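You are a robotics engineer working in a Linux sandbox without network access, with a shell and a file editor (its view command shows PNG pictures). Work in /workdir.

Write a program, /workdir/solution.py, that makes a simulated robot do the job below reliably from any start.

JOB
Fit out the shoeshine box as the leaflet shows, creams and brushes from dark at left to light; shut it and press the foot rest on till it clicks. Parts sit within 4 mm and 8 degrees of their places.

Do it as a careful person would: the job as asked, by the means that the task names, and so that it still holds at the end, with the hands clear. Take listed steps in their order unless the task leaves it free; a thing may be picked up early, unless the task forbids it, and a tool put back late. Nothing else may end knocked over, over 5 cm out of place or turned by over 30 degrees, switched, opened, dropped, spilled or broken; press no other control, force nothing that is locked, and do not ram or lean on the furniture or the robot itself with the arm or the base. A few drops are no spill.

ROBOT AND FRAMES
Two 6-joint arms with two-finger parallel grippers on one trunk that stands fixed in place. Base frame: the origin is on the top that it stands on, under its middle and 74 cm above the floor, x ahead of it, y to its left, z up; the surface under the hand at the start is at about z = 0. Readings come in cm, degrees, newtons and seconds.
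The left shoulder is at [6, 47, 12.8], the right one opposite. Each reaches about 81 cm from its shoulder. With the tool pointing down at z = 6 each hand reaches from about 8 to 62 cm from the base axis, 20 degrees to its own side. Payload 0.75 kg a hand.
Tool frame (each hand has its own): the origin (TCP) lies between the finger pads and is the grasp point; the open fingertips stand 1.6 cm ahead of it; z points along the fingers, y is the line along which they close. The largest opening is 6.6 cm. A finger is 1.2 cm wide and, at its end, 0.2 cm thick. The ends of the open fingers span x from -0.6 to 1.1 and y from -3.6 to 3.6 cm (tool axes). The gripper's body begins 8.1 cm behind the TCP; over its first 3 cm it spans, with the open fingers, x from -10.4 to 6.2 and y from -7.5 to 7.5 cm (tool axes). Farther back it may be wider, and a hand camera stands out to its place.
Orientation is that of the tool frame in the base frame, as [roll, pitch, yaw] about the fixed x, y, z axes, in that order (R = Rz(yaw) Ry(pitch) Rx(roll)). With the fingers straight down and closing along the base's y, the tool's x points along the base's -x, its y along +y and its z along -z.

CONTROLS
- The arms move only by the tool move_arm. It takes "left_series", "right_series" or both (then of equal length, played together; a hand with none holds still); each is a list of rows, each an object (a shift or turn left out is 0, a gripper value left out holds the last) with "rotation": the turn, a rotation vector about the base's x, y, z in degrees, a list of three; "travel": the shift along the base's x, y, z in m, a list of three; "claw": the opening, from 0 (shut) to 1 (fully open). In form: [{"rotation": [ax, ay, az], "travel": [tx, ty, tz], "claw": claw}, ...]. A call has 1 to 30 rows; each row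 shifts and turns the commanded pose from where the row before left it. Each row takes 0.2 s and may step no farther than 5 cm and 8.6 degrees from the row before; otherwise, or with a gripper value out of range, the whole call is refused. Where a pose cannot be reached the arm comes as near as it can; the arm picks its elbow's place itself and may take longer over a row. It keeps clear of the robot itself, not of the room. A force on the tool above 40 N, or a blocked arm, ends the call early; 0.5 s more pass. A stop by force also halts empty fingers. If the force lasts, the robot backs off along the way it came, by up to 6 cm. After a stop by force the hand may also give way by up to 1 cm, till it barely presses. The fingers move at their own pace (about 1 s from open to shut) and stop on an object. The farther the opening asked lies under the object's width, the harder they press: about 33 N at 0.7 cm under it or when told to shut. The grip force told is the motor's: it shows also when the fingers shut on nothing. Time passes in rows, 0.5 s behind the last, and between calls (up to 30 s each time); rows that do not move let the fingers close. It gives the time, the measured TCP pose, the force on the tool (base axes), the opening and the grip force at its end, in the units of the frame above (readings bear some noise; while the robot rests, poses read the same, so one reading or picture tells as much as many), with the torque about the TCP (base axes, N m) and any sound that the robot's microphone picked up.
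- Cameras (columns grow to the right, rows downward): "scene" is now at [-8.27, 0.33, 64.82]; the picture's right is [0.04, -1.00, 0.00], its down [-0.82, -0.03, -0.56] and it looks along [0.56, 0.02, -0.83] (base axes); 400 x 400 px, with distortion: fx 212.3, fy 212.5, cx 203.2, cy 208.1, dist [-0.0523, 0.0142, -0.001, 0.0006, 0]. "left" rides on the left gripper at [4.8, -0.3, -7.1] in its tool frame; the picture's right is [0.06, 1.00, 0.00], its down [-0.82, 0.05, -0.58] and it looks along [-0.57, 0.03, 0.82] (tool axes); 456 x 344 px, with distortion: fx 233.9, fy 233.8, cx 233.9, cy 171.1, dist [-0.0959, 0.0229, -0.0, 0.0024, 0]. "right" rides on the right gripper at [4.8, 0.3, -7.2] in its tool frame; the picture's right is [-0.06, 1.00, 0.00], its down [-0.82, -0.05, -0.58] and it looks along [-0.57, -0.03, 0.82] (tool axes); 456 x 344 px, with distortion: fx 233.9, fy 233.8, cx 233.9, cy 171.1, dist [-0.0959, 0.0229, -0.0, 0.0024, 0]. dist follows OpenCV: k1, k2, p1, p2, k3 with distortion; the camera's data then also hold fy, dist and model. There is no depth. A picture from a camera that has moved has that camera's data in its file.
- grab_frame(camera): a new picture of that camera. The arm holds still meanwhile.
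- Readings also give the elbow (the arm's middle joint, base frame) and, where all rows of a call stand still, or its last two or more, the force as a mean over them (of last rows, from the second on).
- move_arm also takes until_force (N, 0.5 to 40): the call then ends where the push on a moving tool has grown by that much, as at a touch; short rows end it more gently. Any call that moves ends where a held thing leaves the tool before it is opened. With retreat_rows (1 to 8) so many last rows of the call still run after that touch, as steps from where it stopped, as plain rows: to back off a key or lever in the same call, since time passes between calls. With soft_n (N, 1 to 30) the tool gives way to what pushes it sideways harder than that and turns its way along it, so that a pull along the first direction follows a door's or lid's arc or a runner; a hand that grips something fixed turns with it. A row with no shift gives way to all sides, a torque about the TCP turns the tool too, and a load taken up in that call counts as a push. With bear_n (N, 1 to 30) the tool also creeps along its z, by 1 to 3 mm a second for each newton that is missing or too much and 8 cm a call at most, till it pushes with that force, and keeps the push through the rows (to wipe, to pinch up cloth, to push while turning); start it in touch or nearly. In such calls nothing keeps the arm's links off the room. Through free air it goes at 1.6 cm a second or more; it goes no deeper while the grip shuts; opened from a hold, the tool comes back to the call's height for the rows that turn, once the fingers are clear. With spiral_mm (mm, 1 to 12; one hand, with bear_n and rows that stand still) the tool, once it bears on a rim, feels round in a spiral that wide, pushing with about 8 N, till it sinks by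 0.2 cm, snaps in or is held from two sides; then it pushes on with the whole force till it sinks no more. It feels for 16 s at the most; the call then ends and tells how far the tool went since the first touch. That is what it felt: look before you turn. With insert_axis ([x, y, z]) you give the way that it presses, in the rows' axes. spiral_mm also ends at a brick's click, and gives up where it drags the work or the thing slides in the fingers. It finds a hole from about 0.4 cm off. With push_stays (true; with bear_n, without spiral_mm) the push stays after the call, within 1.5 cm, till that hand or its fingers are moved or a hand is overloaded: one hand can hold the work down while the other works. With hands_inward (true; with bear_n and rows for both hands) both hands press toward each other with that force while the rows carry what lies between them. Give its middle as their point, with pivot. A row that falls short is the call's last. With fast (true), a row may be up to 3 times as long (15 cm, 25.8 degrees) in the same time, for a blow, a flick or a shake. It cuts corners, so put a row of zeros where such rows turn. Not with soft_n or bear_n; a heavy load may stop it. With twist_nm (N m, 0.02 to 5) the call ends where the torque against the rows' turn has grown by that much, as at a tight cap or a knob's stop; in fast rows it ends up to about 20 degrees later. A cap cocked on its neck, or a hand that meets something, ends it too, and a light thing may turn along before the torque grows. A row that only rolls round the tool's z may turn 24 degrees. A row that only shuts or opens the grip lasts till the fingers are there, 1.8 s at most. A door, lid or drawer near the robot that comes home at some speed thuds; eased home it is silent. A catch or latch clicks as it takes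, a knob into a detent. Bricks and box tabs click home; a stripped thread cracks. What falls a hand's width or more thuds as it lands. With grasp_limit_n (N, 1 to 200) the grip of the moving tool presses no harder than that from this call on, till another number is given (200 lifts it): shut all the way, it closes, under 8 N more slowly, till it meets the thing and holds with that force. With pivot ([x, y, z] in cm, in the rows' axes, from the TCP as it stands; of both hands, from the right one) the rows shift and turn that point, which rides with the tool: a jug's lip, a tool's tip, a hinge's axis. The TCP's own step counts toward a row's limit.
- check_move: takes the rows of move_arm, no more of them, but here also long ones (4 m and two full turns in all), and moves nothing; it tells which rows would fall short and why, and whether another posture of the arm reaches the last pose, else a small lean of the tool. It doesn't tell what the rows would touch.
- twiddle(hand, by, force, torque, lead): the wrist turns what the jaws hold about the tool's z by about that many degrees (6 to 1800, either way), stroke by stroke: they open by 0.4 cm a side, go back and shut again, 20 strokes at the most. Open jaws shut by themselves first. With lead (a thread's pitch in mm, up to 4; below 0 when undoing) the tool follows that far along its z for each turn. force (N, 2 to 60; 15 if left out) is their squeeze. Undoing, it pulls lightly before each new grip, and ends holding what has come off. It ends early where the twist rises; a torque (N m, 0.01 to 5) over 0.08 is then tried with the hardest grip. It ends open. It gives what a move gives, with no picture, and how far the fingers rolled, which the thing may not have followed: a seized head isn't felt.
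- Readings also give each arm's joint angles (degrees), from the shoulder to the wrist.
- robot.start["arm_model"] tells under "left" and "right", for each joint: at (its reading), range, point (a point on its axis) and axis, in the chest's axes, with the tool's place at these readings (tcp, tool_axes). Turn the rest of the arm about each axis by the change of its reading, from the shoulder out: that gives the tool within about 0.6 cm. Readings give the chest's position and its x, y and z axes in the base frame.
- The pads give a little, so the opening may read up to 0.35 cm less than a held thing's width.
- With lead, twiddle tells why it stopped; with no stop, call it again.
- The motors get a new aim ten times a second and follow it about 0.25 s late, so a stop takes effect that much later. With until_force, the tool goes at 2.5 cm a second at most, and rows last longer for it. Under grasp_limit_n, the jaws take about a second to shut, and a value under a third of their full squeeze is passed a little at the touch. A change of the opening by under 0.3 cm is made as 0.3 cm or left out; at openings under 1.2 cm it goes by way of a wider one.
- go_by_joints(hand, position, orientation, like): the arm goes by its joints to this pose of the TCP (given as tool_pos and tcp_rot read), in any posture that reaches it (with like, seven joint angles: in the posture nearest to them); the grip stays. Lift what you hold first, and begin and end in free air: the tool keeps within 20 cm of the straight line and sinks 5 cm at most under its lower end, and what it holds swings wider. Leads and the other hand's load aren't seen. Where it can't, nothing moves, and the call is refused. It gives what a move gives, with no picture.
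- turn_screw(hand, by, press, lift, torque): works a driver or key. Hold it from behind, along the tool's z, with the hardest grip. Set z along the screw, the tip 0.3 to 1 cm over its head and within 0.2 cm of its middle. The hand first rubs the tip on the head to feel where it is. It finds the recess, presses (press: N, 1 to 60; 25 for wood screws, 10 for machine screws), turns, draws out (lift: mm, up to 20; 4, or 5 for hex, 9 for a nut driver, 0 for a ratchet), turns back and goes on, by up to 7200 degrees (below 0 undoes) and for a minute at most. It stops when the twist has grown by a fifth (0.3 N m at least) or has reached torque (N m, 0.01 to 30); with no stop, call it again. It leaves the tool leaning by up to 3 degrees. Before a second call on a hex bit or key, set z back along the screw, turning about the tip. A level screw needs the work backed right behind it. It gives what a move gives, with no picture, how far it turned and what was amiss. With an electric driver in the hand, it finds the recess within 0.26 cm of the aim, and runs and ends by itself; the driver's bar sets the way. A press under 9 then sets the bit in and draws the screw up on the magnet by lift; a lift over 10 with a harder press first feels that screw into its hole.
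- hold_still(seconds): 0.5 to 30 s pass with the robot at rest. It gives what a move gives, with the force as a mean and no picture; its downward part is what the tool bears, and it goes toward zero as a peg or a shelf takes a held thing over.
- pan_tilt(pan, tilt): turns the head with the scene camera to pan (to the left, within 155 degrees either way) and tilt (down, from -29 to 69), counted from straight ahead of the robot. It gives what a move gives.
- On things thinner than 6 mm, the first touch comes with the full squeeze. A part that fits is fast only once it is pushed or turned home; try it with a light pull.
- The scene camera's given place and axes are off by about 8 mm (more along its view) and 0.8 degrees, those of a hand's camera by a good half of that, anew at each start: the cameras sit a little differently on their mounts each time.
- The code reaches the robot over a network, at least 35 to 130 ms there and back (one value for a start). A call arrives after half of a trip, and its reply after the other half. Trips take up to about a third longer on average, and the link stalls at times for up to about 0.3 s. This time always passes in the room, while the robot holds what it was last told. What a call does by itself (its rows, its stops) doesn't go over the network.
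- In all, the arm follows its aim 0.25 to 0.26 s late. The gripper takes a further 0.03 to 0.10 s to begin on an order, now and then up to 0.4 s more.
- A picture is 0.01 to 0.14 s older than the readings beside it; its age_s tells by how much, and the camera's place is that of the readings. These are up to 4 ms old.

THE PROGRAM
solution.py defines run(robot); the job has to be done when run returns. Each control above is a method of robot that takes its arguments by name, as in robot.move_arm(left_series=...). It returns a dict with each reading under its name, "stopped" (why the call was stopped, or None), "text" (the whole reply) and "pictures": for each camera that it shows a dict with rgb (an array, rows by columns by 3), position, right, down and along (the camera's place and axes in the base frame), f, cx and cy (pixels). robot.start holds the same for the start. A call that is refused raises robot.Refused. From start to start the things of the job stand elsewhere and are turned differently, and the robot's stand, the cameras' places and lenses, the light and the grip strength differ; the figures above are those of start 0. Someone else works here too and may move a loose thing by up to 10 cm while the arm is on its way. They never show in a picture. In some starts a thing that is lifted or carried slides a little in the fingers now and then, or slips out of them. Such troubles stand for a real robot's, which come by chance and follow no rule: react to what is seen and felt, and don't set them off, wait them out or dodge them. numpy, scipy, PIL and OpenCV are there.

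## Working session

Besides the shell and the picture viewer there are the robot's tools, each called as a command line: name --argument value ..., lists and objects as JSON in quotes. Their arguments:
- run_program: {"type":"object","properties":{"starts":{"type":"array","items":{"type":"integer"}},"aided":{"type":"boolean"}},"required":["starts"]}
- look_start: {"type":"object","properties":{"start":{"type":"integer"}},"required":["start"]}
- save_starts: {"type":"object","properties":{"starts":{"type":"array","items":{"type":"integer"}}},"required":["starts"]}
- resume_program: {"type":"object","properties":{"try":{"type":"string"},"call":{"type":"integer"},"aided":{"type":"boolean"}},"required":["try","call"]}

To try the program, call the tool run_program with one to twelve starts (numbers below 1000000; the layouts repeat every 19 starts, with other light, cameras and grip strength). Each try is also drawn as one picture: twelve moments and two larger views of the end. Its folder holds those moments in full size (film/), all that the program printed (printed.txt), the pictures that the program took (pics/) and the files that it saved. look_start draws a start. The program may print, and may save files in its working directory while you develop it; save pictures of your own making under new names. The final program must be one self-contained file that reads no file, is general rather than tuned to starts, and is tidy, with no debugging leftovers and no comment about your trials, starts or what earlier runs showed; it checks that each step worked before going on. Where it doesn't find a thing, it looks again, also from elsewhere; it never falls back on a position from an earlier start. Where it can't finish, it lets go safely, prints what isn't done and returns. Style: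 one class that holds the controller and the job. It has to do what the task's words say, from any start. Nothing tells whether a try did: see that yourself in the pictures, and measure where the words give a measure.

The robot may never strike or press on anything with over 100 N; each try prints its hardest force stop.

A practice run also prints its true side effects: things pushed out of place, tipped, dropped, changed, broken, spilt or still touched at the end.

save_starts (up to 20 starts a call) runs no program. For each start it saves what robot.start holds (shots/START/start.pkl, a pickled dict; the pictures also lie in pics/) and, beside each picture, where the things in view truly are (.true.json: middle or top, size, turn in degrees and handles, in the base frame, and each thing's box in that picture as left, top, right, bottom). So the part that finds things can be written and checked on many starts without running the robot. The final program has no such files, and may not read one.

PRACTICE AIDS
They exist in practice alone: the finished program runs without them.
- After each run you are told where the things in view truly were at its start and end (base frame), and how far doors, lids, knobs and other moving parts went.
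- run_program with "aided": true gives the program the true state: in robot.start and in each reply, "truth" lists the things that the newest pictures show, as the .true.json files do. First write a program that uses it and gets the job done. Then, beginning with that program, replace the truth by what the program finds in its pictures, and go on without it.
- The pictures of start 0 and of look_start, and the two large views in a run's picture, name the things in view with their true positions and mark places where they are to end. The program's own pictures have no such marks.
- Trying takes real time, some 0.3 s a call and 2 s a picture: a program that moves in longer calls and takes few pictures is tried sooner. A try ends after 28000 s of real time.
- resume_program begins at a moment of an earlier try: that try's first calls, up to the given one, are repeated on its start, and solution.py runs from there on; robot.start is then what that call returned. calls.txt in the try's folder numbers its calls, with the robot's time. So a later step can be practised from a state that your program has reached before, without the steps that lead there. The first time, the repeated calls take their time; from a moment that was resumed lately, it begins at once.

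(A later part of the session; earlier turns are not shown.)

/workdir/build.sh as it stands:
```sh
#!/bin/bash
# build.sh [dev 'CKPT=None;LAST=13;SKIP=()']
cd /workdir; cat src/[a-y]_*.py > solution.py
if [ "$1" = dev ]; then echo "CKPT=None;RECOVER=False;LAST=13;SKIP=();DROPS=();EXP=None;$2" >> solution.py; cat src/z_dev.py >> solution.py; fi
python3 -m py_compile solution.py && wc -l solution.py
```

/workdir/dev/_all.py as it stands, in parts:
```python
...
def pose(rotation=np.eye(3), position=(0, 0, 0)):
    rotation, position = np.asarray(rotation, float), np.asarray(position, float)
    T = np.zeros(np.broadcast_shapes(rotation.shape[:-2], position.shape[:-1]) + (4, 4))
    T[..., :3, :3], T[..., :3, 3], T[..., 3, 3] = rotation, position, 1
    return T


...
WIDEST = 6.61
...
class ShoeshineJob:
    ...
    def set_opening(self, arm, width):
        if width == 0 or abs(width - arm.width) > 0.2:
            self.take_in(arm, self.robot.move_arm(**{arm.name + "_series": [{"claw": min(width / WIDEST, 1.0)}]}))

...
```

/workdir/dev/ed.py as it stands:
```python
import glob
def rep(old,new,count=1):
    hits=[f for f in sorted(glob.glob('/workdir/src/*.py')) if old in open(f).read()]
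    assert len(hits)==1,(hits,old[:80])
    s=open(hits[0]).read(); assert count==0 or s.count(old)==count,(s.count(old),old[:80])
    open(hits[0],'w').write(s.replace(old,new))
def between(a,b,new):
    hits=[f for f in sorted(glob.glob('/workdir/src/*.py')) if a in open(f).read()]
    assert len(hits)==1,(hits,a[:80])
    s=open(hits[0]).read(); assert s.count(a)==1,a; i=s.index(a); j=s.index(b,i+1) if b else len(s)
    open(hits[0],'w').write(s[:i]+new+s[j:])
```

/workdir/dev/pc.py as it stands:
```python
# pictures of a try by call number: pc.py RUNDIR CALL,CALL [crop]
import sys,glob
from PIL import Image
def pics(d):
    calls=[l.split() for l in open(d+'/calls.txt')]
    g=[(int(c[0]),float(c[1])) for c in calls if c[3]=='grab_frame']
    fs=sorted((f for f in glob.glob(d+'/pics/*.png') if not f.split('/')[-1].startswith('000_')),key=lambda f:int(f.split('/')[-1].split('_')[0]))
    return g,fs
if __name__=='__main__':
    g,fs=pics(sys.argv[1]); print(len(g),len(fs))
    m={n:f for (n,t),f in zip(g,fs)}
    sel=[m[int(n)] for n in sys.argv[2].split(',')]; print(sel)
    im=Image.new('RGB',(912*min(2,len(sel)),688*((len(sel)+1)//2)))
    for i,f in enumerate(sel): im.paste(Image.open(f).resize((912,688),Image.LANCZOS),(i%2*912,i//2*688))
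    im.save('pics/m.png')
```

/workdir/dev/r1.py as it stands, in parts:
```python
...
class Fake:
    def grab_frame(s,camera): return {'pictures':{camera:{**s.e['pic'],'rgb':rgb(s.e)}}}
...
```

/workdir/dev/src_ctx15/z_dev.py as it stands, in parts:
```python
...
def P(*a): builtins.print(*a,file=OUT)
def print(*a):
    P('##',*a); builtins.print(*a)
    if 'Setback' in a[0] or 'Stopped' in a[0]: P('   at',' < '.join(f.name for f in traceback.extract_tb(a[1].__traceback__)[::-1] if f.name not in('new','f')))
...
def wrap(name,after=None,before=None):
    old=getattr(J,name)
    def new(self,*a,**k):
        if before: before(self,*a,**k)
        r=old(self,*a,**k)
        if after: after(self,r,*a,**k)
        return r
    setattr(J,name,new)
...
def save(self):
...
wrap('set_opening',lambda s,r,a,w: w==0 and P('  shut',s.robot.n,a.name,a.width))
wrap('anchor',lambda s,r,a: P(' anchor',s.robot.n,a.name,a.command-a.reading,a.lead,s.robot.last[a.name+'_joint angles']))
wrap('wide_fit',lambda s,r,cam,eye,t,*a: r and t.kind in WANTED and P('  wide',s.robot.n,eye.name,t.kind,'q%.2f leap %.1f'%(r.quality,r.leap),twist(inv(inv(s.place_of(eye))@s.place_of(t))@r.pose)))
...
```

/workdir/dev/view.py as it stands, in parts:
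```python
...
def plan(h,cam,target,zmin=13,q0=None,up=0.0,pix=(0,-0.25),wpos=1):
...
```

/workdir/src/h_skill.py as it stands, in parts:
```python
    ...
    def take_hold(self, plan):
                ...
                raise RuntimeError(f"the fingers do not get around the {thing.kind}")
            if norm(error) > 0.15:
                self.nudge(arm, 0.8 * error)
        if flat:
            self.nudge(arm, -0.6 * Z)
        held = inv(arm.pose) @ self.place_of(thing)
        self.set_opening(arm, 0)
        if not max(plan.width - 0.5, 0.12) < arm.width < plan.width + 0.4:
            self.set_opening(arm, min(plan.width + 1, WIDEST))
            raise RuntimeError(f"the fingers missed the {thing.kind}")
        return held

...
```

run_program --starts '[110,111,112,113,114,115,116,117,118,119,120,121]' --aided false

```text
start 110: the program ran to its end; ended at 1190 s after 683 calls; force stops 0; side effects: none; picture: runs/036_start110/film.png
truly, at the start (base frame, cm): long divider middle [63.0, -1.0, 2.9], turned 90.0 degrees; short divider middle [39.0, 21.0, 2.9], turned 90.0 degrees; short divider middle [39.0, 26.0, 2.9], turned 90.0 degrees; short divider middle [39.0, 31.0, 2.9], turned 90.0 degrees; black shoe cream middle [49.0, 30.5, 3.5], turned 90.0 degrees; brown shoe cream middle [49.0, 38.5, 3.5], turned 90.0 degrees; white shoe cream middle [49.0, 22.5, 3.5], turned 90.0 degrees; black shine brush middle [63.2, 37.5, 2.6], turned 90.0 degrees; cream shine brush middle [56.0, 37.5, 2.6], turned 90.0 degrees; round dauber middle [56.5, 21.0, 5.5], turned 90.0 degrees; round dauber middle [56.5, 27.0, 5.5], turned 90.0 degrees; shoe horn middle [39.0, 39.0, 6.2], turned 90.0 degrees; shoeshine lid middle [50.5, -29.8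, 3.7], turned 180.0 degrees; foot rest middle [63.3, 23.1, 2.3], turned 90.0 degrees; shoeshine box leaflet middle [21.6, -6.9, 13.3], turned 93.0 degrees; shoeshine box middle [47.0, -0.2, 4.6], turned 90.0 degrees
truly, at the end (base frame, cm): round dauber middle [50.2, 14.4, 6.3], turned 81.0 degrees; round dauber middle [43.8, 14.4, 6.3], turned 42.0 degrees; shoe horn middle [47.1, -15.2, 7.0], turned 90.0 degrees; shoeshine lid middle [47.0, -0.6, 10.4], turned 90.0 degrees; foot rest middle [47.0, -0.4, 13.5], turned 90.0 degrees; yellow t-shirt middle [32.6, -56.4, 3.2], its own corners (two of the hem, then the upper outer ends) [[41.4, -55.6, 0.2], [34.1, -56.9, 0.1], [28.1, -46.6, 0.1], [38.5, -64.0, 0.1]], the middle of its top edge [23.9, -54.1, 0.2], 22% lying open
Done. The worst offsets seen: 1.9 mm aside (black brush), 0.8 mm high (short divider), 1.5 degrees (black brush)

start 111: the program ran to its end; ended at 1344 s after 784 calls; force stops 0; side effects: none; picture: runs/036_start111/film.png
truly, at the start (base frame, cm): long divider middle [63.0, -1.0, 2.9], turned 90.0 degrees; short divider middle [39.0, 21.0, 2.9], turned 90.0 degrees; short divider middle [39.0, 26.0, 2.9], turned 90.0 degrees; short divider middle [39.0, 31.0, 2.9], turned 90.0 degrees; black shoe cream middle [49.0, 30.5, 3.5], turned 90.0 degrees; brown shoe cream middle [49.0, 38.5, 3.5], turned 90.0 degrees; white shoe cream middle [49.0, 22.5, 3.5], turned 90.0 degrees; black shine brush middle [63.2, 37.5, 2.6], turned 90.0 degrees; cream shine brush middle [56.0, 37.5, 2.6], turned 90.0 degrees; round dauber middle [56.5, 21.0, 5.5], turned 90.0 degrees; round dauber middle [56.5, 27.0, 5.5], turned 90.0 degrees; shoe horn middle [39.0,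 39.0, 6.2], turned 90.0 degrees; shoeshine lid middle [50.5, -29.8, 3.7], turned 180.0 degrees; foot rest middle [63.3, 23.1, 2.3], turned 90.0 degrees; shoeshine box leaflet middle [20.3, 1.3, 13.3], turned 86.0 degrees; shoeshine box middle [47.0, -0.2, 4.6], turned 90.0 degrees
truly, at the end (base frame, cm): round dauber middle [43.8, 14.4, 6.3], turned 43.0 degrees; round dauber middle [50.2, 14.4, 6.3], turned 75.0 degrees; shoe horn middle [47.0, -15.2, 7.0], turned 90.0 degrees; shoeshine lid middle [47.0, -0.6, 10.4], turned 90.0 degrees; foot rest middle [47.0, -0.4, 13.5], turned 90.0 degrees; yellow t-shirt middle [32.6, -56.4, 3.2], its own corners (two of the hem, then the upper outer ends) [[41.4, -55.6, 0.2], [34.1, -56.9, 0.1], [28.1, -46.6, 0.1], [38.5, -64.0, 0.1]], the middle of its top edge [23.9, -54.1, 0.2], 22% lying open
Setback: the fingers missed the short divider
Done. The worst offsets seen: 1.5 mm aside (black cream), 0.9 mm high (long divider), 1.8 degrees (black brush)

start 112: the program ran to its end; ended at 1256 s after 710 calls; force stops 0; side effects: none; picture: runs/036_start112/film.png
truly, at the start (base frame, cm): long divider middle [63.0, -1.0, 2.9], turned 90.0 degrees; short divider middle [39.0, 21.0, 2.9], turned 90.0 degrees; short divider middle [39.0, 26.0, 2.9], turned 90.0 degrees; short divider middle [39.0, 31.0, 2.9], turned 90.0 degrees; black shoe cream middle [49.0, 30.5, 3.5], turned 90.0 degrees; brown shoe cream middle [49.0, 38.5, 3.5], turned 90.0 degrees; white shoe cream middle [49.0, 22.5, 3.5], turned 90.0 degrees; black shine brush middle [63.2, 37.5, 2.6], turned 90.0 degrees; cream shine brush middle [56.0, 37.5, 2.6], turned 90.0 degrees; round dauber middle [56.5, 21.0,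 5.5], turned 90.0 degrees; round dauber middle [56.5, 27.0, 5.5], turned 90.0 degrees; shoe horn middle [39.0, 39.0, 6.2], turned 90.0 degrees; shoeshine lid middle [50.5, -29.8, 3.7], turned 180.0 degrees; foot rest middle [63.3, 23.1, 2.3], turned 90.0 degrees; shoeshine box leaflet middle [19.0, -3.5, 13.3], turned 89.0 degrees; shoeshine box middle [47.0, -0.2, 4.6], turned 90.0 degrees
truly, at the end (base frame, cm): round dauber middle [50.2, 14.5, 6.3], turned -11.0 degrees; round dauber middle [43.8, 14.4, 6.3], turned 89.0 degrees; shoe horn middle [46.9, -15.3, 7.0], turned 91.0 degrees; shoeshine lid middle [46.9, -0.6, 10.4], turned 90.0 degrees; foot rest middle [46.9, -0.4, 13.5], turned 90.0 degrees; yellow t-shirt middle [32.6, -56.4, 3.2], its own corners (two of the hem, then the upper outer ends) [[41.4, -55.6, 0.2], [34.1, -56.9, 0.1], [28.1, -46.6, 0.1], [38.5, -64.0, 0.1]], the middle of its top edge [23.9, -54.1, 0.2], 22% lying open
Done. The worst offsets seen: 1.6 mm aside (cream brush), 1.0 mm high (long divider), 1.4 degrees (black brush)

start 113: the program ran to its end; ended at 1270 s after 710 calls; force stops 0; side effects: none; picture: runs/036_start113/film.png
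truly, at the start (base frame, cm): long divider middle [63.0, -1.0, 2.9], turned 90.0 degrees; short divider middle [39.0, 21.0, 2.9], turned 90.0 degrees; short divider middle [39.0, 26.0, 2.9], turned 90.0 degrees; short divider middle [39.0, 31.0, 2.9], turned 90.0 degrees; black shoe cream middle [49.0, 30.5, 3.5], turned 90.0 degrees; brown shoe cream middle [49.0, 38.5, 3.5], turned 90.0 degrees; white shoe cream middle [49.0, 22.5, 3.5], turned 90.0 degrees; black shine brush middle [63.2, 37.5, 2.6], turned 90.0 degrees; cream shine brush middle [56.0, 37.5, 2.6], turned 90.0 degrees; round dauber middle [56.5, 21.0, 5.5], turned 90.0 degrees; round dauber middle [56.5, 27.0, 5.5], turned 90.0 degrees; shoe horn middle [39.0, 39.0, 6.2], turned 90.0 degrees; shoeshine lid middle [50.5, -29.8, 3.7], turned 180.0 degrees; foot rest middle [63.3, 23.1, 2.3], turned 90.0 degrees; shoeshine box leaflet middle [19.8, 6.4, 13.3], turned 89.0 degrees; shoeshine box middle [47.0, -0.2, 4.6], turned 90.0 degrees
truly, at the end (base frame, cm): round dauber middle [50.2, 14.4, 6.3], turned 12.0 degrees; round dauber middle [43.8, 14.3, 6.3], turned -18.0 degrees; shoe horn middle [46.9, -15.3, 7.0], turned 90.0 degrees; shoeshine lid middle [47.0, -0.5, 10.4], turned 90.0 degrees; foot rest middle [47.0, -0.4, 13.5], turned 90.0 degrees; yellow t-shirt middle [32.6, -56.4, 3.2], its own corners (two of the hem, then the upper outer ends) [[41.4, -55.6, 0.2], [34.1, -56.9, 0.1], [28.1, -46.6, 0.1], [38.5, -64.0, 0.1]], the middle of its top edge [23.9, -54.1, 0.2], 22% lying open
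Done. The worst offsets seen: 2.1 mm aside (black brush), 1.1 mm high (short divider), 1.4 degrees (cream brush)

start 114: the program ran to its end; ended at 1184 s after 696 calls; force stops 0; side effects: none; picture: runs/036_start114/film.png
truly, at the start (base frame, cm): long divider middle [63.0, -1.0, 2.9], turned 90.0 degrees; short divider middle [39.0, 21.0, 2.9], turned 90.0 degrees; short divider middle [39.0, 26.0, 2.9], turned 90.0 degrees; short divider middle [39.0, 31.0, 2.9], turned 90.0 degrees; black shoe cream middle [49.0, 30.5, 3.5], turned 90.0 degrees; brown shoe cream middle [49.0, 38.5, 3.5], turned 90.0 degrees; white shoe cream middle [49.0, 22.5, 3.5], turned 90.0 degrees; black shine brush middle [63.2, 37.5, 2.6], turned 90.0 degrees; cream shine brush middle [56.0, 37.5, 2.6], turned 90.0 degrees; round dauber middle [56.5, 21.0, 5.5], turned 90.0 degrees; round dauber middle [56.5, 27.0, 5.5], turned 90.0 degrees; shoe horn middle [39.0, 39.0, 6.2], turned 90.0 degrees; shoeshine lid middle [50.5, -29.8, 3.7], turned 180.0 degrees; foot rest middle [63.3, 23.2, 2.3], turned 90.0 degrees; shoeshine box leaflet middle [19.7, 5.7, 13.3], turned 84.0 degrees; shoeshine box middle [47.0, -0.2, 4.6], turned 90.0 degrees
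truly, at the end (base frame, cm): round dauber middle [43.8, 14.4, 6.3], turned 58.0 degrees; round dauber middle [50.3, 14.4, 6.3], turned 31.0 degrees; shoe horn middle [47.1, -15.2, 7.0], turned 90.0 degrees; shoeshine lid middle [47.1, -0.5, 10.4], turned 90.0 degrees; foot rest middle [47.1, -0.3, 13.5], turned 90.0 degrees; yellow t-shirt middle [32.6, -56.4, 3.2], its own corners (two of the hem, then the upper outer ends) [[41.5, -55.6, 0.2], [34.1, -56.9, 0.1], [28.2, -46.6, 0.1], [38.5, -64.0, 0.1]], the middle of its top edge [23.9, -54.1, 0.2], 22% lying open
Done. The worst offsets seen: 2.2 mm aside (black brush), 0.9 mm high (long divider), 1.1 degrees (foot rest)

start 115: the program ran to its end; ended at 1230 s after 687 calls; force stops 0; side effects: none; picture: runs/036_start115/film.png
truly, at the start (base frame, cm): long divider middle [63.0, -1.0, 2.9], turned 90.0 degrees; short divider middle [39.0, 21.0, 2.9], turned 90.0 degrees; short divider middle [39.0, 26.0, 2.9], turned 90.0 degrees; short divider middle [39.0, 31.0, 2.9], turned 90.0 degrees; black shoe cream middle [49.0, 30.5, 3.5], turned 90.0 degrees; brown shoe cream middle [49.0, 38.5, 3.5], turned 90.0 degrees; white shoe cream middle [49.0, 22.5, 3.5], turned 90.0 degrees; black shine brush middle [63.2, 37.5, 2.6], turned 90.0 degrees; cream shine brush middle [56.0, 37.5, 2.6], turned 90.0 degrees; round dauber middle [56.5, 21.0, 5.5], turned 90.0 degrees; round dauber middle [56.5, 27.0, 5.5], turned 90.0 degrees; shoe horn middle [39.0, 39.0, 6.2], turned 90.0 degrees; shoeshine lid middle [50.5, -29.8, 3.7], turned 180.0 degrees; foot rest middle [63.3, 23.1, 2.3], turned 90.0 degrees; shoeshine box middle [47.0, -0.2, 4.6], turned 90.0 degrees; shoeshine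 box leaflet middle [19.6, 9.7, 13.3], turned 87.0 degrees
truly, at the end (base frame, cm): round dauber middle [50.3, 14.3, 6.3], turned 29.0 degrees; round dauber middle [43.8, 14.3, 6.3], turned 15.0 degrees; shoe horn middle [47.1, -15.3, 7.0], turned 91.0 degrees; shoeshine lid middle [47.0, -0.6, 10.4], turned 90.0 degrees; foot rest middle [47.0, -0.4, 13.5], turned 90.0 degrees; yellow t-shirt middle [32.6, -56.4, 3.2], its own corners (two of the hem, then the upper outer ends) [[41.4, -55.6, 0.2], [34.1, -56.9, 0.1], [28.1, -46.6, 0.1], [38.5, -64.0, 0.1]], the middle of its top edge [23.9, -54.1, 0.2], 22% lying open
Done. The worst offsets seen: 1.3 mm aside (foot rest), 0.8 mm high (shoe horn), 1.3 degrees (black brush)

start 116: the program ran to its end; ended at 1168 s after 689 calls; force stops 0; side effects: none; picture: runs/036_start116/film.png
truly, at the start (base frame, cm): long divider middle [63.0, -1.0, 2.9], turned 90.0 degrees; short divider middle [39.0, 21.0, 2.9], turned 90.0 degrees; short divider middle [39.0, 26.0, 2.9], turned 90.0 degrees; short divider middle [39.0, 31.0, 2.9], turned 90.0 degrees; black shoe cream middle [49.0, 30.5, 3.5], turned 90.0 degrees; brown shoe cream middle [49.0, 38.5, 3.5], turned 90.0 degrees; white shoe cream middle [49.0, 22.5, 3.5], turned 90.0 degrees; black shine brush middle [63.2, 37.5, 2.6], turned 90.0 degrees; cream shine brush middle [56.0, 37.5, 2.6], turned 90.0 degrees; round dauber middle [56.5, 21.0, 5.5], turned 90.0 degrees; round dauber middle [56.5, 27.0, 5.5], turned 90.0 degrees; shoe horn middle [39.0, 39.0, 6.2], turned 90.0 degrees; shoeshine lid middle [50.5, -29.8, 3.7], turned 180.0 degrees; foot rest middle [63.3, 23.1, 2.3], turned 90.0 degrees; shoeshine box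 leaflet middle [20.1, -6.0, 13.3], turned 96.0 degrees; shoeshine box middle [47.0, -0.2, 4.6], turned 90.0 degrees
truly, at the end (base frame, cm): round dauber middle [42.6, 14.1, 6.3], turned 48.0 degrees; round dauber middle [48.9, 13.9, 6.3], turned -42.0 degrees; shoe horn middle [44.5, -15.6, 7.0], turned 87.0 degrees; shoeshine lid middle [45.2, -0.8, 10.4], turned 88.0 degrees; foot rest middle [45.2, -0.7, 13.5], turned 88.0 degrees; yellow t-shirt middle [32.6, -56.4, 3.2], its own corners (two of the hem, then the upper outer ends) [[41.4, -55.6, 0.2], [34.1, -56.9, 0.1], [28.1, -46.6, 0.1], [38.5, -64.0, 0.1]], the middle of its top edge [23.9, -54.1, 0.2], 22% lying open
Setback: the fingers do not get around the long divider
Setback: the fingers missed the long divider
Setback: the right arm was stopped: stopped in row 7 (right hand): the held thing left the tool; the commanded pose is now the measured one
Done. The worst offsets seen: 2.1 mm aside (cream brush), 0.9 mm high (short divider), 1.3 degrees (cream brush)

start 117: the program ran to its end; ended at 1335 s after 721 calls; force stops 0; side effects: none; picture: runs/036_start117/film.png
truly, at the start (base frame, cm): long divider middle [63.0, -1.0, 2.9], turned 90.0 degrees; short divider middle [39.0, 21.0, 2.9], turned 90.0 degrees; short divider middle [39.0, 26.0, 2.9], turned 90.0 degrees; short divider middle [39.0, 31.0, 2.9], turned 90.0 degrees; black shoe cream middle [49.0, 30.5, 3.5], turned 90.0 degrees; brown shoe cream middle [49.0, 38.5, 3.5], turned 90.0 degrees; white shoe cream middle [49.0, 22.5, 3.5], turned 90.0 degrees; black shine brush middle [63.2, 37.5, 2.6], turned 90.0 degrees; cream shine brush middle [56.0, 37.5, 2.6], turned 90.0 degrees; round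 dauber middle [56.5, 21.0, 5.5], turned 90.0 degrees; round dauber middle [56.5, 27.0, 5.5], turned 90.0 degrees; shoe horn middle [39.0, 39.0, 6.2], turned 90.0 degrees; shoeshine lid middle [50.5, -29.8, 3.7], turned 180.0 degrees; foot rest middle [63.3, 23.1, 2.3], turned 90.0 degrees; shoeshine box middle [47.0, -0.2, 4.6], turned 90.0 degrees; shoeshine box leaflet middle [19.4, 11.5, 13.3], turned 94.0 degrees
truly, at the end (base frame, cm): round dauber middle [50.0, 14.5, 6.3], turned 23.0 degrees; round dauber middle [43.7, 14.5, 6.3], turned 114.0 degrees; shoe horn middle [46.9, -15.4, 7.0], turned 90.0 degrees; shoeshine lid middle [47.0, -0.4, 10.4], turned 90.0 degrees; foot rest middle [47.0, -0.3, 13.5], turned 90.0 degrees; yellow t-shirt middle [32.6, -56.4, 3.2], its own corners (two of the hem, then the upper outer ends) [[41.4, -55.6, 0.2], [34.1, -56.9, 0.1], [28.1, -46.6, 0.1], [38.5, -64.0, 0.1]], the middle of its top edge [23.9, -54.1, 0.2], 22% lying open
Setback: the pictures do not agree on: board, box
Setback: the cream brush has slipped out of the fingers
Done. The worst offsets seen: 2.4 mm aside (shoe horn), 1.1 mm high (shoe horn), 1.6 degrees (shoe horn)

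start 118: the program ran to its end; ended at 1312 s after 723 calls; force stops 0; side effects: none; picture: runs/036_start118/film.png
truly, at the start (base frame, cm): long divider middle [63.0, -1.0, 2.9], turned 90.0 degrees; short divider middle [39.0, 21.0, 2.9], turned 90.0 degrees; short divider middle [39.0, 26.0, 2.9], turned 90.0 degrees; short divider middle [39.0, 31.0, 2.9], turned 90.0 degrees; black shoe cream middle [49.0, 30.5, 3.5], turned 90.0 degrees; brown shoe cream middle [49.0, 38.5, 3.5], turned 90.0 degrees; white shoe cream middle [49.0, 22.5, 3.5], turned 90.0 degrees; black shine brush middle [63.2, 37.5, 2.6], turned 90.0 degrees; cream shine brush middle [56.0, 37.5, 2.6], turned 90.0 degrees; round dauber middle [56.5, 21.0, 5.5], turned 90.0 degrees; round dauber middle [56.5, 27.0, 5.5], turned 90.0 degrees; shoe horn middle [39.0, 39.0, 6.2], turned 90.0 degrees; shoeshine lid middle [50.5, -29.8, 3.7], turned 180.0 degrees; foot rest middle [63.3, 23.1, 2.3], turned 90.0 degrees; shoeshine box middle [47.0, -0.2, 4.6], turned 90.0 degrees; shoeshine box leaflet middle [18.6, 9.5, 13.3], turned 91.0 degrees
truly, at the end (base frame, cm): round dauber middle [50.2, 14.3, 6.3], turned 61.0 degrees; round dauber middle [43.8, 14.4, 6.3], turned -33.0 degrees; shoe horn middle [47.0, -15.2, 7.0], turned 90.0 degrees; shoeshine lid middle [47.1, -0.5, 10.4], turned 90.0 degrees; foot rest middle [47.1, -0.3, 13.5], turned 90.0 degrees; yellow t-shirt middle [32.6, -56.4, 3.2], its own corners (two of the hem, then the upper outer ends) [[41.4, -55.6, 0.2], [34.1, -56.9, 0.1], [28.1, -46.6, 0.1], [38.5, -64.0, 0.1]], the middle of its top edge [23.9, -54.1, 0.2], 22% lying open
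Done. The worst offsets seen: 2.1 mm aside (cream brush), 1.3 mm high (long divider), 2.3 degrees (black brush)

start 119: the program ran to its end; ended at 1509 s after 814 calls; force stops 0; side effects: none; picture: runs/036_start119/film.png
truly, at the start (base frame, cm): long divider middle [63.0, -1.0, 2.9], turned 90.0 degrees; short divider middle [39.0, 21.0, 2.9], turned 90.0 degrees; short divider middle [39.0, 26.0, 2.9], turned 90.0 degrees; short divider middle [39.0, 31.0, 2.9], turned 90.0 degrees; black shoe cream middle [49.0, 30.5, 3.5], turned 90.0 degrees; brown shoe cream middle [49.0, 38.5, 3.5], turned 90.0 degrees; white shoe cream middle [49.0, 22.5, 3.5], turned 90.0 degrees; black shine brush middle [63.2, 37.5, 2.6], turned 90.0 degrees; cream shine brush middle [56.0, 37.5, 2.6], turned 90.0 degrees; round dauber middle [56.5, 21.0, 5.5], turned 90.0 degrees; round dauber middle [56.5, 27.0, 5.5], turned 90.0 degrees; shoe horn middle [39.0, 39.0, 6.2], turned 90.0 degrees; shoeshine lid middle [50.5, -29.8, 3.7], turned 180.0 degrees; foot rest middle [63.3, 23.1, 2.3], turned 90.0 degrees; shoeshine box leaflet middle [20.6, 4.3, 13.3], turned 86.0 degrees; shoeshine box middle [47.0, -0.2, 4.6], turned 90.0 degrees
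truly, at the end (base frame, cm): round dauber middle [50.2, 14.4, 6.3], turned 46.0 degrees; round dauber middle [43.9, 14.3, 6.3], turned 60.0 degrees; shoe horn middle [47.0, -15.3, 7.0], turned 91.0 degrees; shoeshine lid middle [47.0, -0.5, 10.4], turned 90.0 degrees; foot rest middle [47.0, -0.4, 13.5], turned 89.0 degrees; yellow t-shirt middle [32.6, -56.4, 3.2], its own corners (two of the hem, then the upper outer ends) [[41.4, -55.6, 0.2], [34.1, -56.9, 0.1], [28.1, -46.6, 0.1], [38.5, -64.0, 0.1]], the middle of its top edge [23.9, -54.1, 0.2], 22% lying open
Setback: the black cream has slipped out of the fingers
Setback: the black brush has slipped out of the fingers
Done. The worst offsets seen: 1.6 mm aside (black brush), 0.7 mm high (short divider), 1.1 degrees (black brush)

start 120: the program ran to its end; ended at 1220 s after 681 calls; force stops 0; side effects: none; picture: runs/036_start120/film.png
truly, at the start (base frame, cm): long divider middle [63.0, -1.0, 2.9], turned 90.0 degrees; short divider middle [39.0, 21.0, 2.9], turned 90.0 degrees; short divider middle [39.0, 26.0, 2.9], turned 90.0 degrees; short divider middle [39.0, 31.0, 2.9], turned 90.0 degrees; black shoe cream middle [49.0, 30.5, 3.5], turned 90.0 degrees; brown shoe cream middle [49.0, 38.5, 3.5], turned 90.0 degrees; white shoe cream middle [49.0, 22.5, 3.5], turned 90.0 degrees; black shine brush middle [63.2, 37.5, 2.6], turned 90.0 degrees; cream shine brush middle [56.0, 37.5, 2.6], turned 90.0 degrees; round dauber middle [56.5, 21.0, 5.5], turned 90.0 degrees; round dauber middle [56.5, 27.0, 5.5], turned 90.0 degrees; shoe horn middle [39.0, 39.0, 6.2], turned 90.0 degrees; shoeshine lid middle [50.5, -29.8, 3.7], turned 180.0 degrees; foot rest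 middle [63.3, 23.2, 2.3], turned 90.0 degrees; shoeshine box leaflet middle [19.2, 3.2, 13.3], turned 94.0 degrees; shoeshine box middle [47.0, -0.2, 4.6], turned 90.0 degrees
truly, at the end (base frame, cm): round dauber middle [50.1, 14.4, 6.3], turned 70.0 degrees; round dauber middle [43.8, 14.4, 6.3], turned 97.0 degrees; shoe horn middle [47.0, -15.2, 7.0], turned 90.0 degrees; shoeshine lid middle [47.0, -0.6, 10.4], turned 90.0 degrees; foot rest middle [47.0, -0.4, 13.5], turned 90.0 degrees; yellow t-shirt middle [32.6, -56.4, 3.2], its own corners (two of the hem, then the upper outer ends) [[41.5, -55.6, 0.2], [34.1, -56.9, 0.1], [28.2, -46.6, 0.1], [38.5, -64.0, 0.1]], the middle of its top edge [23.9, -54.1, 0.2], 22% lying open
Done. The worst offsets seen: 1.5 mm aside (black cream), 0.9 mm high (short divider), 0.7 degrees (short divider)

start 121: the program ran to its end; ended at 1254 s after 693 calls; force stops 0; side effects: none; picture: runs/036_start121/film.png
truly, at the start (base frame, cm): long divider middle [63.0, -1.0, 2.9], turned 90.0 degrees; short divider middle [39.0, 21.0, 2.9], turned 90.0 degrees; short divider middle [39.0, 26.0, 2.9], turned 90.0 degrees; short divider middle [39.0, 31.0, 2.9], turned 90.0 degrees; black shoe cream middle [49.0, 30.5, 3.5], turned 90.0 degrees; brown shoe cream middle [49.0, 38.5, 3.5], turned 90.0 degrees; white shoe cream middle [49.0, 22.5, 3.5], turned 90.0 degrees; black shine brush middle [63.2, 37.5, 2.6], turned 90.0 degrees; cream shine brush middle [56.0, 37.5, 2.6], turned 90.0 degrees; round dauber middle [56.5, 21.0, 5.5], turned 90.0 degrees; round dauber middle [56.5, 27.0, 5.5], turned 90.0 degrees; shoe horn middle [39.0, 39.0, 6.2], turned 90.0 degrees; shoeshine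 lid middle [50.5, -29.8, 3.7], turned 180.0 degrees; foot rest middle [63.3, 23.1, 2.3], turned 90.0 degrees; shoeshine box middle [47.0, -0.2, 4.6], turned 90.0 degrees; shoeshine box leaflet middle [20.3, 9.5, 13.3], turned 87.0 degrees
truly, at the end (base frame, cm): round dauber middle [50.3, 14.4, 6.3], turned -35.0 degrees; round dauber middle [43.9, 14.4, 6.3], turned 61.0 degrees; shoe horn middle [47.0, -15.2, 7.0], turned 91.0 degrees; shoeshine lid middle [47.1, -0.6, 10.4], turned 90.0 degrees; foot rest middle [47.1, -0.4, 13.5], turned 90.0 degrees; yellow t-shirt middle [32.6, -56.4, 3.2], its own corners (two of the hem, then the upper outer ends) [[41.4, -55.6, 0.2], [34.1, -56.9, 0.1], [28.1, -46.6, 0.1], [38.5, -64.0, 0.1]], the middle of its top edge [23.9, -54.1, 0.2], 22% lying open
Done. The worst offsets seen: 1.9 mm aside (cream brush), 1.0 mm high (long divider), 1.9 degrees (cream brush)
```

```bash
cd /workdir && cmp solution.py dev/clean_v2.py && echo same; cat runs/036_start116/printed.txt; head -90 runs/036_start116/calls.txt | tr '\n' ';'; ls runs/036_start116/film
```

```text
same
Setback: the fingers do not get around the long divider
Setback: the fingers missed the long divider
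Setback: the right arm was stopped: stopped in row 7 (right hand): the held thing left the tool; the commanded pose is now the measured one
Done. The worst offsets seen: 2.1 mm aside (cream brush), 0.9 mm high (short divider), 1.3 degrees (cream brush)
1 2.0 s move_arm;2 4.9 s move_arm;3 6.9 s move_arm;4 10.2 s move_arm;5 11.0 s go_by_joints;6 11.8 s go_by_joints;7 14.4 s pan_tilt;8 14.5 s grab_frame;9 21.5 s move_arm;10 21.5 s grab_frame;11 28.5 s move_arm;12 28.5 s grab_frame;13 34.0 s move_arm;14 37.0 s move_arm;15 37.0 s grab_frame;16 40.6 s move_arm;17 46.0 s move_arm;18 46.0 s grab_frame;19 53.3 s move_arm;20 53.4 s grab_frame;21 56.4 s move_arm;22 56.5 s grab_frame;23 63.2 s move_arm;24 63.2 s grab_frame;25 68.6 s move_arm;26 69.7 s move_arm;27 74.3 s move_arm;28 74.3 s grab_frame;29 74.7 s grab_frame;30 76.6 s move_arm;31 76.7 s grab_frame;32 78.4 s move_arm;33 79.2 s move_arm;34 80.0 s move_arm;35 81.6 s move_arm;36 83.8 s move_arm;37 88.0 s move_arm;38 88.0 s grab_frame;39 89.6 s move_arm;40 94.2 s move_arm;41 94.2 s grab_frame;42 101.6 s move_arm;43 106.4 s move_arm;44 106.5 s grab_frame;45 115.2 s move_arm;46 121.8 s move_arm;47 121.9 s grab_frame;48 130.8 s move_arm;49 137.5 s move_arm;50 138.5 s move_arm;51 138.5 s grab_frame;52 138.9 s grab_frame;53 140.6 s move_arm;54 140.7 s grab_frame;55 142.4 s move_arm;56 143.2 s move_arm;57 144.0 s move_arm;58 144.7 s move_arm;59 145.7 s move_arm;60 146.4 s move_arm;61 148.7 s move_arm;62 150.7 s move_arm;63 151.5 s go_by_joints;64 155.3 s move_arm;65 156.1 s go_by_joints;66 156.1 s grab_frame;67 163.0 s move_arm;68 164.2 s move_arm;69 164.2 s grab_frame;70 170.9 s move_arm;71 172.6 s move_arm;72 176.2 s move_arm;73 176.2 s grab_frame;74 184.7 s move_arm;75 189.1 s move_arm;76 189.1 s grab_frame;77 200.4 s move_arm;78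 201.8 s move_arm;79 206.4 s move_arm;80 206.4 s grab_frame;81 206.7 s grab_frame;82 208.3 s move_arm;83 208.3 s grab_frame;84 210.1 s move_arm;85 211.0 s move_arm;86 212.8 s move_arm;87 212.8 s grab_frame;88 216.2 s move_arm;89 221.4 s move_arm;90 221.4 s grab_frame;00_0s.png
01_46s.png
02_88s.png
03_146s.png
04_237s.png
05_363s.png
06_550s.png
07_641s.png
08_731s.png
09_873s.png
10_1005s.png
11_1168s.png
```

View /workdir/runs/036_start116/film.png

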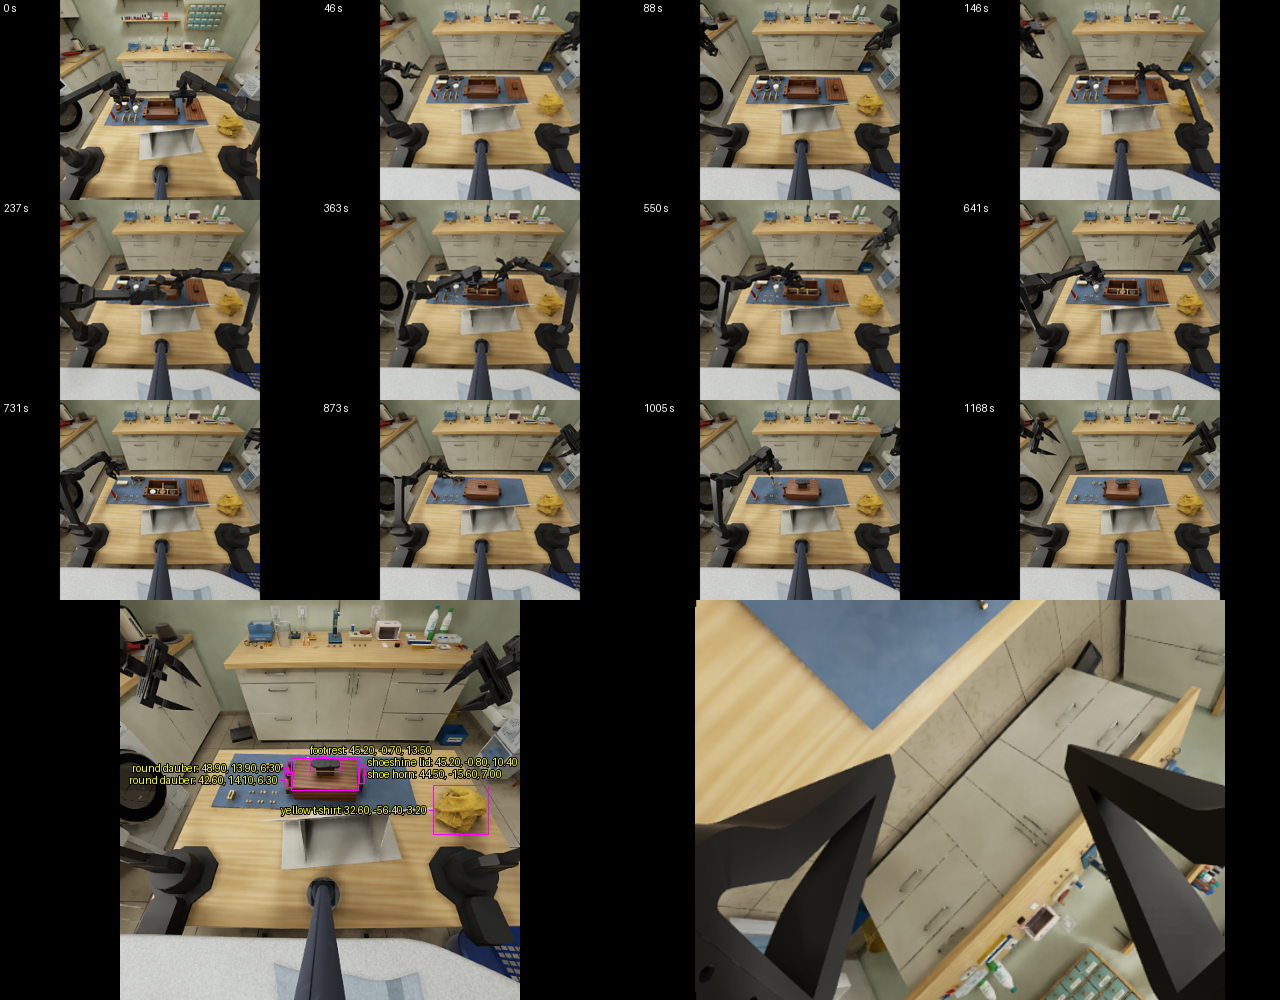

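```bash
cd /workdir && python3 dev/pc.py runs/036_start116 29,31,52,54,81,83 && python3 -c "
from PIL import Image
im=Image.open('/workdir/pics/m.png'); im.resize((im.width*5//8,im.height*5//8),Image.LANCZOS).save('/workdir/pics/m.png')"
```

```text
266 266
['runs/036_start116/pics/040_right.png', 'runs/036_start116/pics/042_right.png', 'runs/036_start116/pics/071_right.png', 'runs/036_start116/pics/073_right.png', 'runs/036_start116/pics/105_right.png', 'runs/036_start116/pics/107_right.png']
```

View /workdir/pics/m.png

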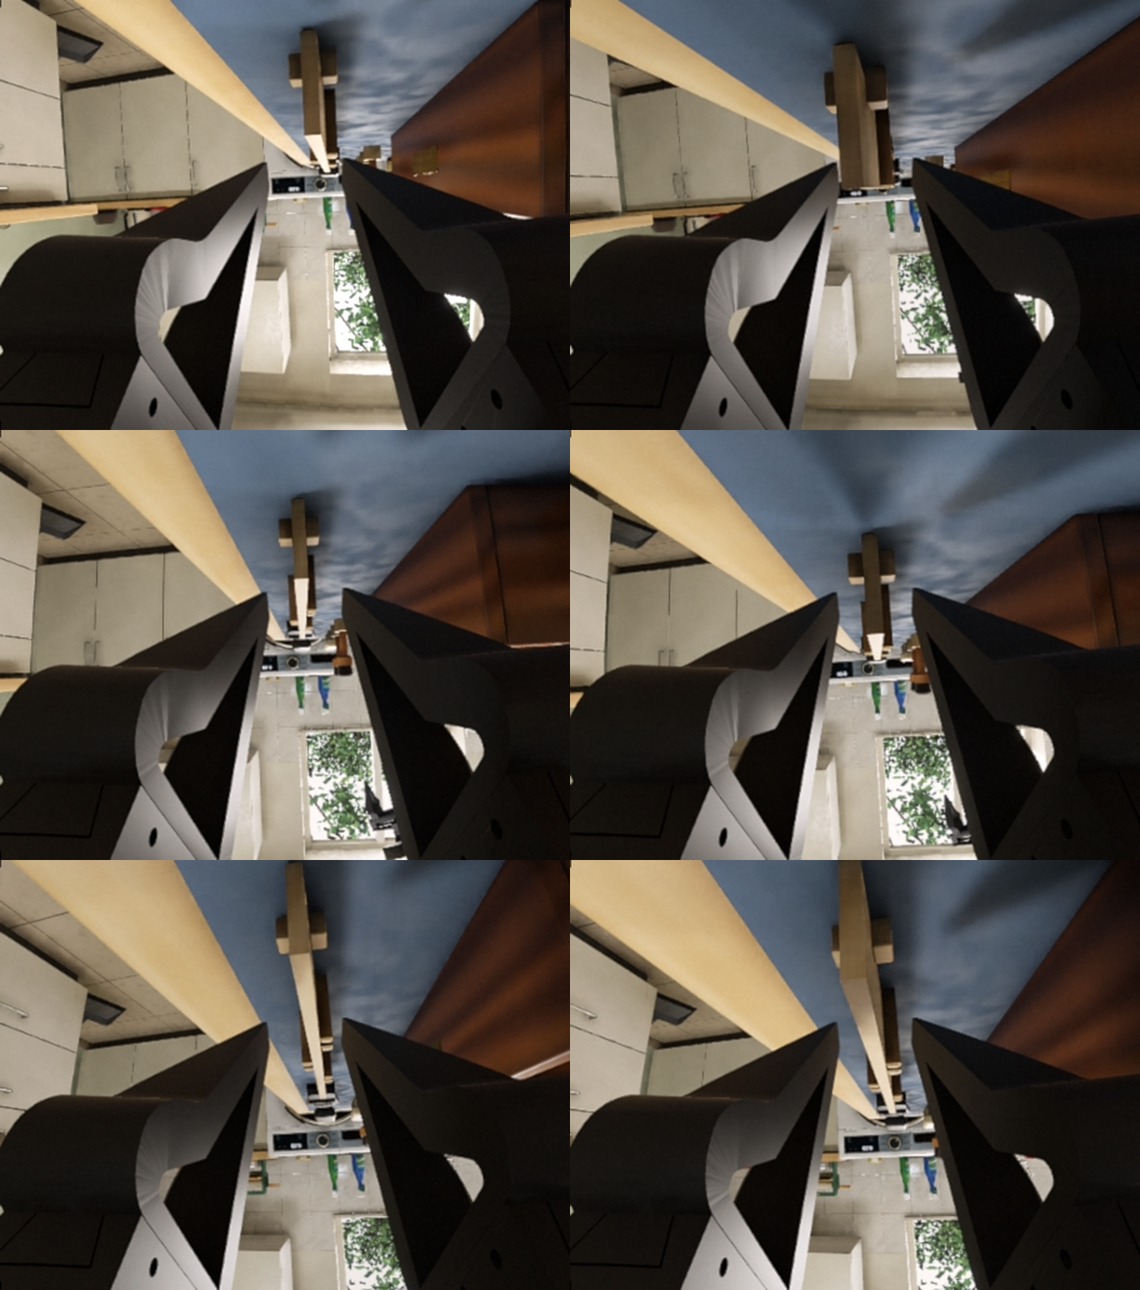

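```bash
cd /workdir && cat > solution.py <<'E'
def run(robot):
    s = robot.start
    print({k: s[k] for k in s if k.startswith("right_") and "joint" not in k})
    robot.grab_frame(camera="right")
E
```

```text
(no output)
```

resume_program --try "runs/036_start116" --call 60 --aided false

```text
start 116: the program ran to its end; ended at 146 s after 1 calls; force stops 0; side effects: shoe board is still touched; picture: runs/037_start116/film.png
truly, at the start (base frame, cm): long divider middle [63.0, -1.0, 2.9], turned 90.0 degrees; short divider middle [39.0, 21.0, 2.9], turned 90.0 degrees; short divider middle [39.0, 26.0, 2.9], turned 90.0 degrees; short divider middle [39.0, 31.0, 2.9], turned 90.0 degrees; black shoe cream middle [49.0, 30.5, 3.5], turned 90.0 degrees; brown shoe cream middle [49.0, 38.5, 3.5], turned 90.0 degrees; white shoe cream middle [49.0, 22.5, 3.5], turned 90.0 degrees; black shine brush middle [63.2, 37.5, 2.6], turned 90.0 degrees; cream shine brush middle [56.0, 37.5, 2.6], turned 90.0 degrees; round dauber middle [56.5, 21.0, 5.5], turned 90.0 degrees; round dauber middle [56.5, 27.0, 5.5], turned 90.0 degrees; shoe horn middle [39.0, 39.0, 6.2], turned 90.0 degrees; shoeshine lid middle [50.5, -29.8, 3.7], turned 180.0 degrees; foot rest middle [63.3, 23.1, 2.3], turned 90.0 degrees; shoeshine box leaflet middle [20.1, -6.0, 13.3], turned 96.0 degrees; shoeshine box middle [47.0, -0.2, 4.6], turned 90.0 degrees
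truly, at the end (base frame, cm): long divider middle [62.3, -1.3, 2.9], turned 89.0 degrees; short divider middle [38.6, 21.0, 2.9], turned 89.0 degrees; short divider middle [38.7, 26.0, 2.9], turned 89.0 degrees; short divider middle [38.8, 31.0, 2.9], turned 89.0 degrees; black shoe cream middle [48.8, 30.3, 3.5], turned 89.0 degrees; brown shoe cream middle [48.9, 38.3, 3.5], turned 89.0 degrees; white shoe cream middle [48.6, 22.3, 3.5], turned 89.0 degrees; black shine brush middle [63.0, 37.1, 2.6], turned 89.0 degrees; cream shine brush middle [55.8, 37.2, 2.6], turned 89.0 degrees; round dauber middle [56.1, 20.7, 5.5], turned 89.0 degrees; round dauber middle [56.2, 26.7, 5.5], turned 89.0 degrees; shoe horn middle [38.9, 39.0, 6.2], turned 89.0 degrees; shoeshine lid middle [49.4, -30.0, 3.7], turned 179.0 degrees; foot rest middle [62.9, 22.8, 2.3], turned 89.0 degrees; shoeshine box middle [46.3, -0.3, 4.6], turned 89.0 degrees; blue work board middle [49.9, 3.8, 1.6], turned 89.0 degrees
{'right_tool_pos': [61.93, -12.02, 2.63], 'right_tcp_rot': [-177.9, 48.9, -90.1], 'right_wrist_force': [7.7, 2.7, -0.4], 'right_mean force': [8.05, 2.81, 0.0], 'right_ft_torque': [0.03, 0.13, 0.07], 'right_gripper_width': 2.07, 'right_gripper_force': 33.5, 'right_elbow': [33.51, -37.1, 21.69]}
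```

```bash
cd /workdir; python3 - <<'E'
exec(open('dev/ed.py').read())
rep('self.set_opening(arm, min(plan.width + 1, WIDEST))','self.set_opening(arm, min(max(plan.width, arm.width) + 1, WIDEST))')
rep("wrap('anchor',","""def after_nudge(s,r,arm,step):
    if not arm.held: P('    nudged',s.robot.n,'by',step,'tcp',arm.pose[:3,3],'side',arm.side,'F',s.robot.last[arm.name+'_wrist_force'])
wrap('nudge',after_nudge,before=lambda s,arm,step: arm.held or P('    before',arm.pose[:3,3],'side',arm.side))
wrap('anchor',""")
E
./build.sh dev 'LAST=4'
```

```text
2512 solution.py
```

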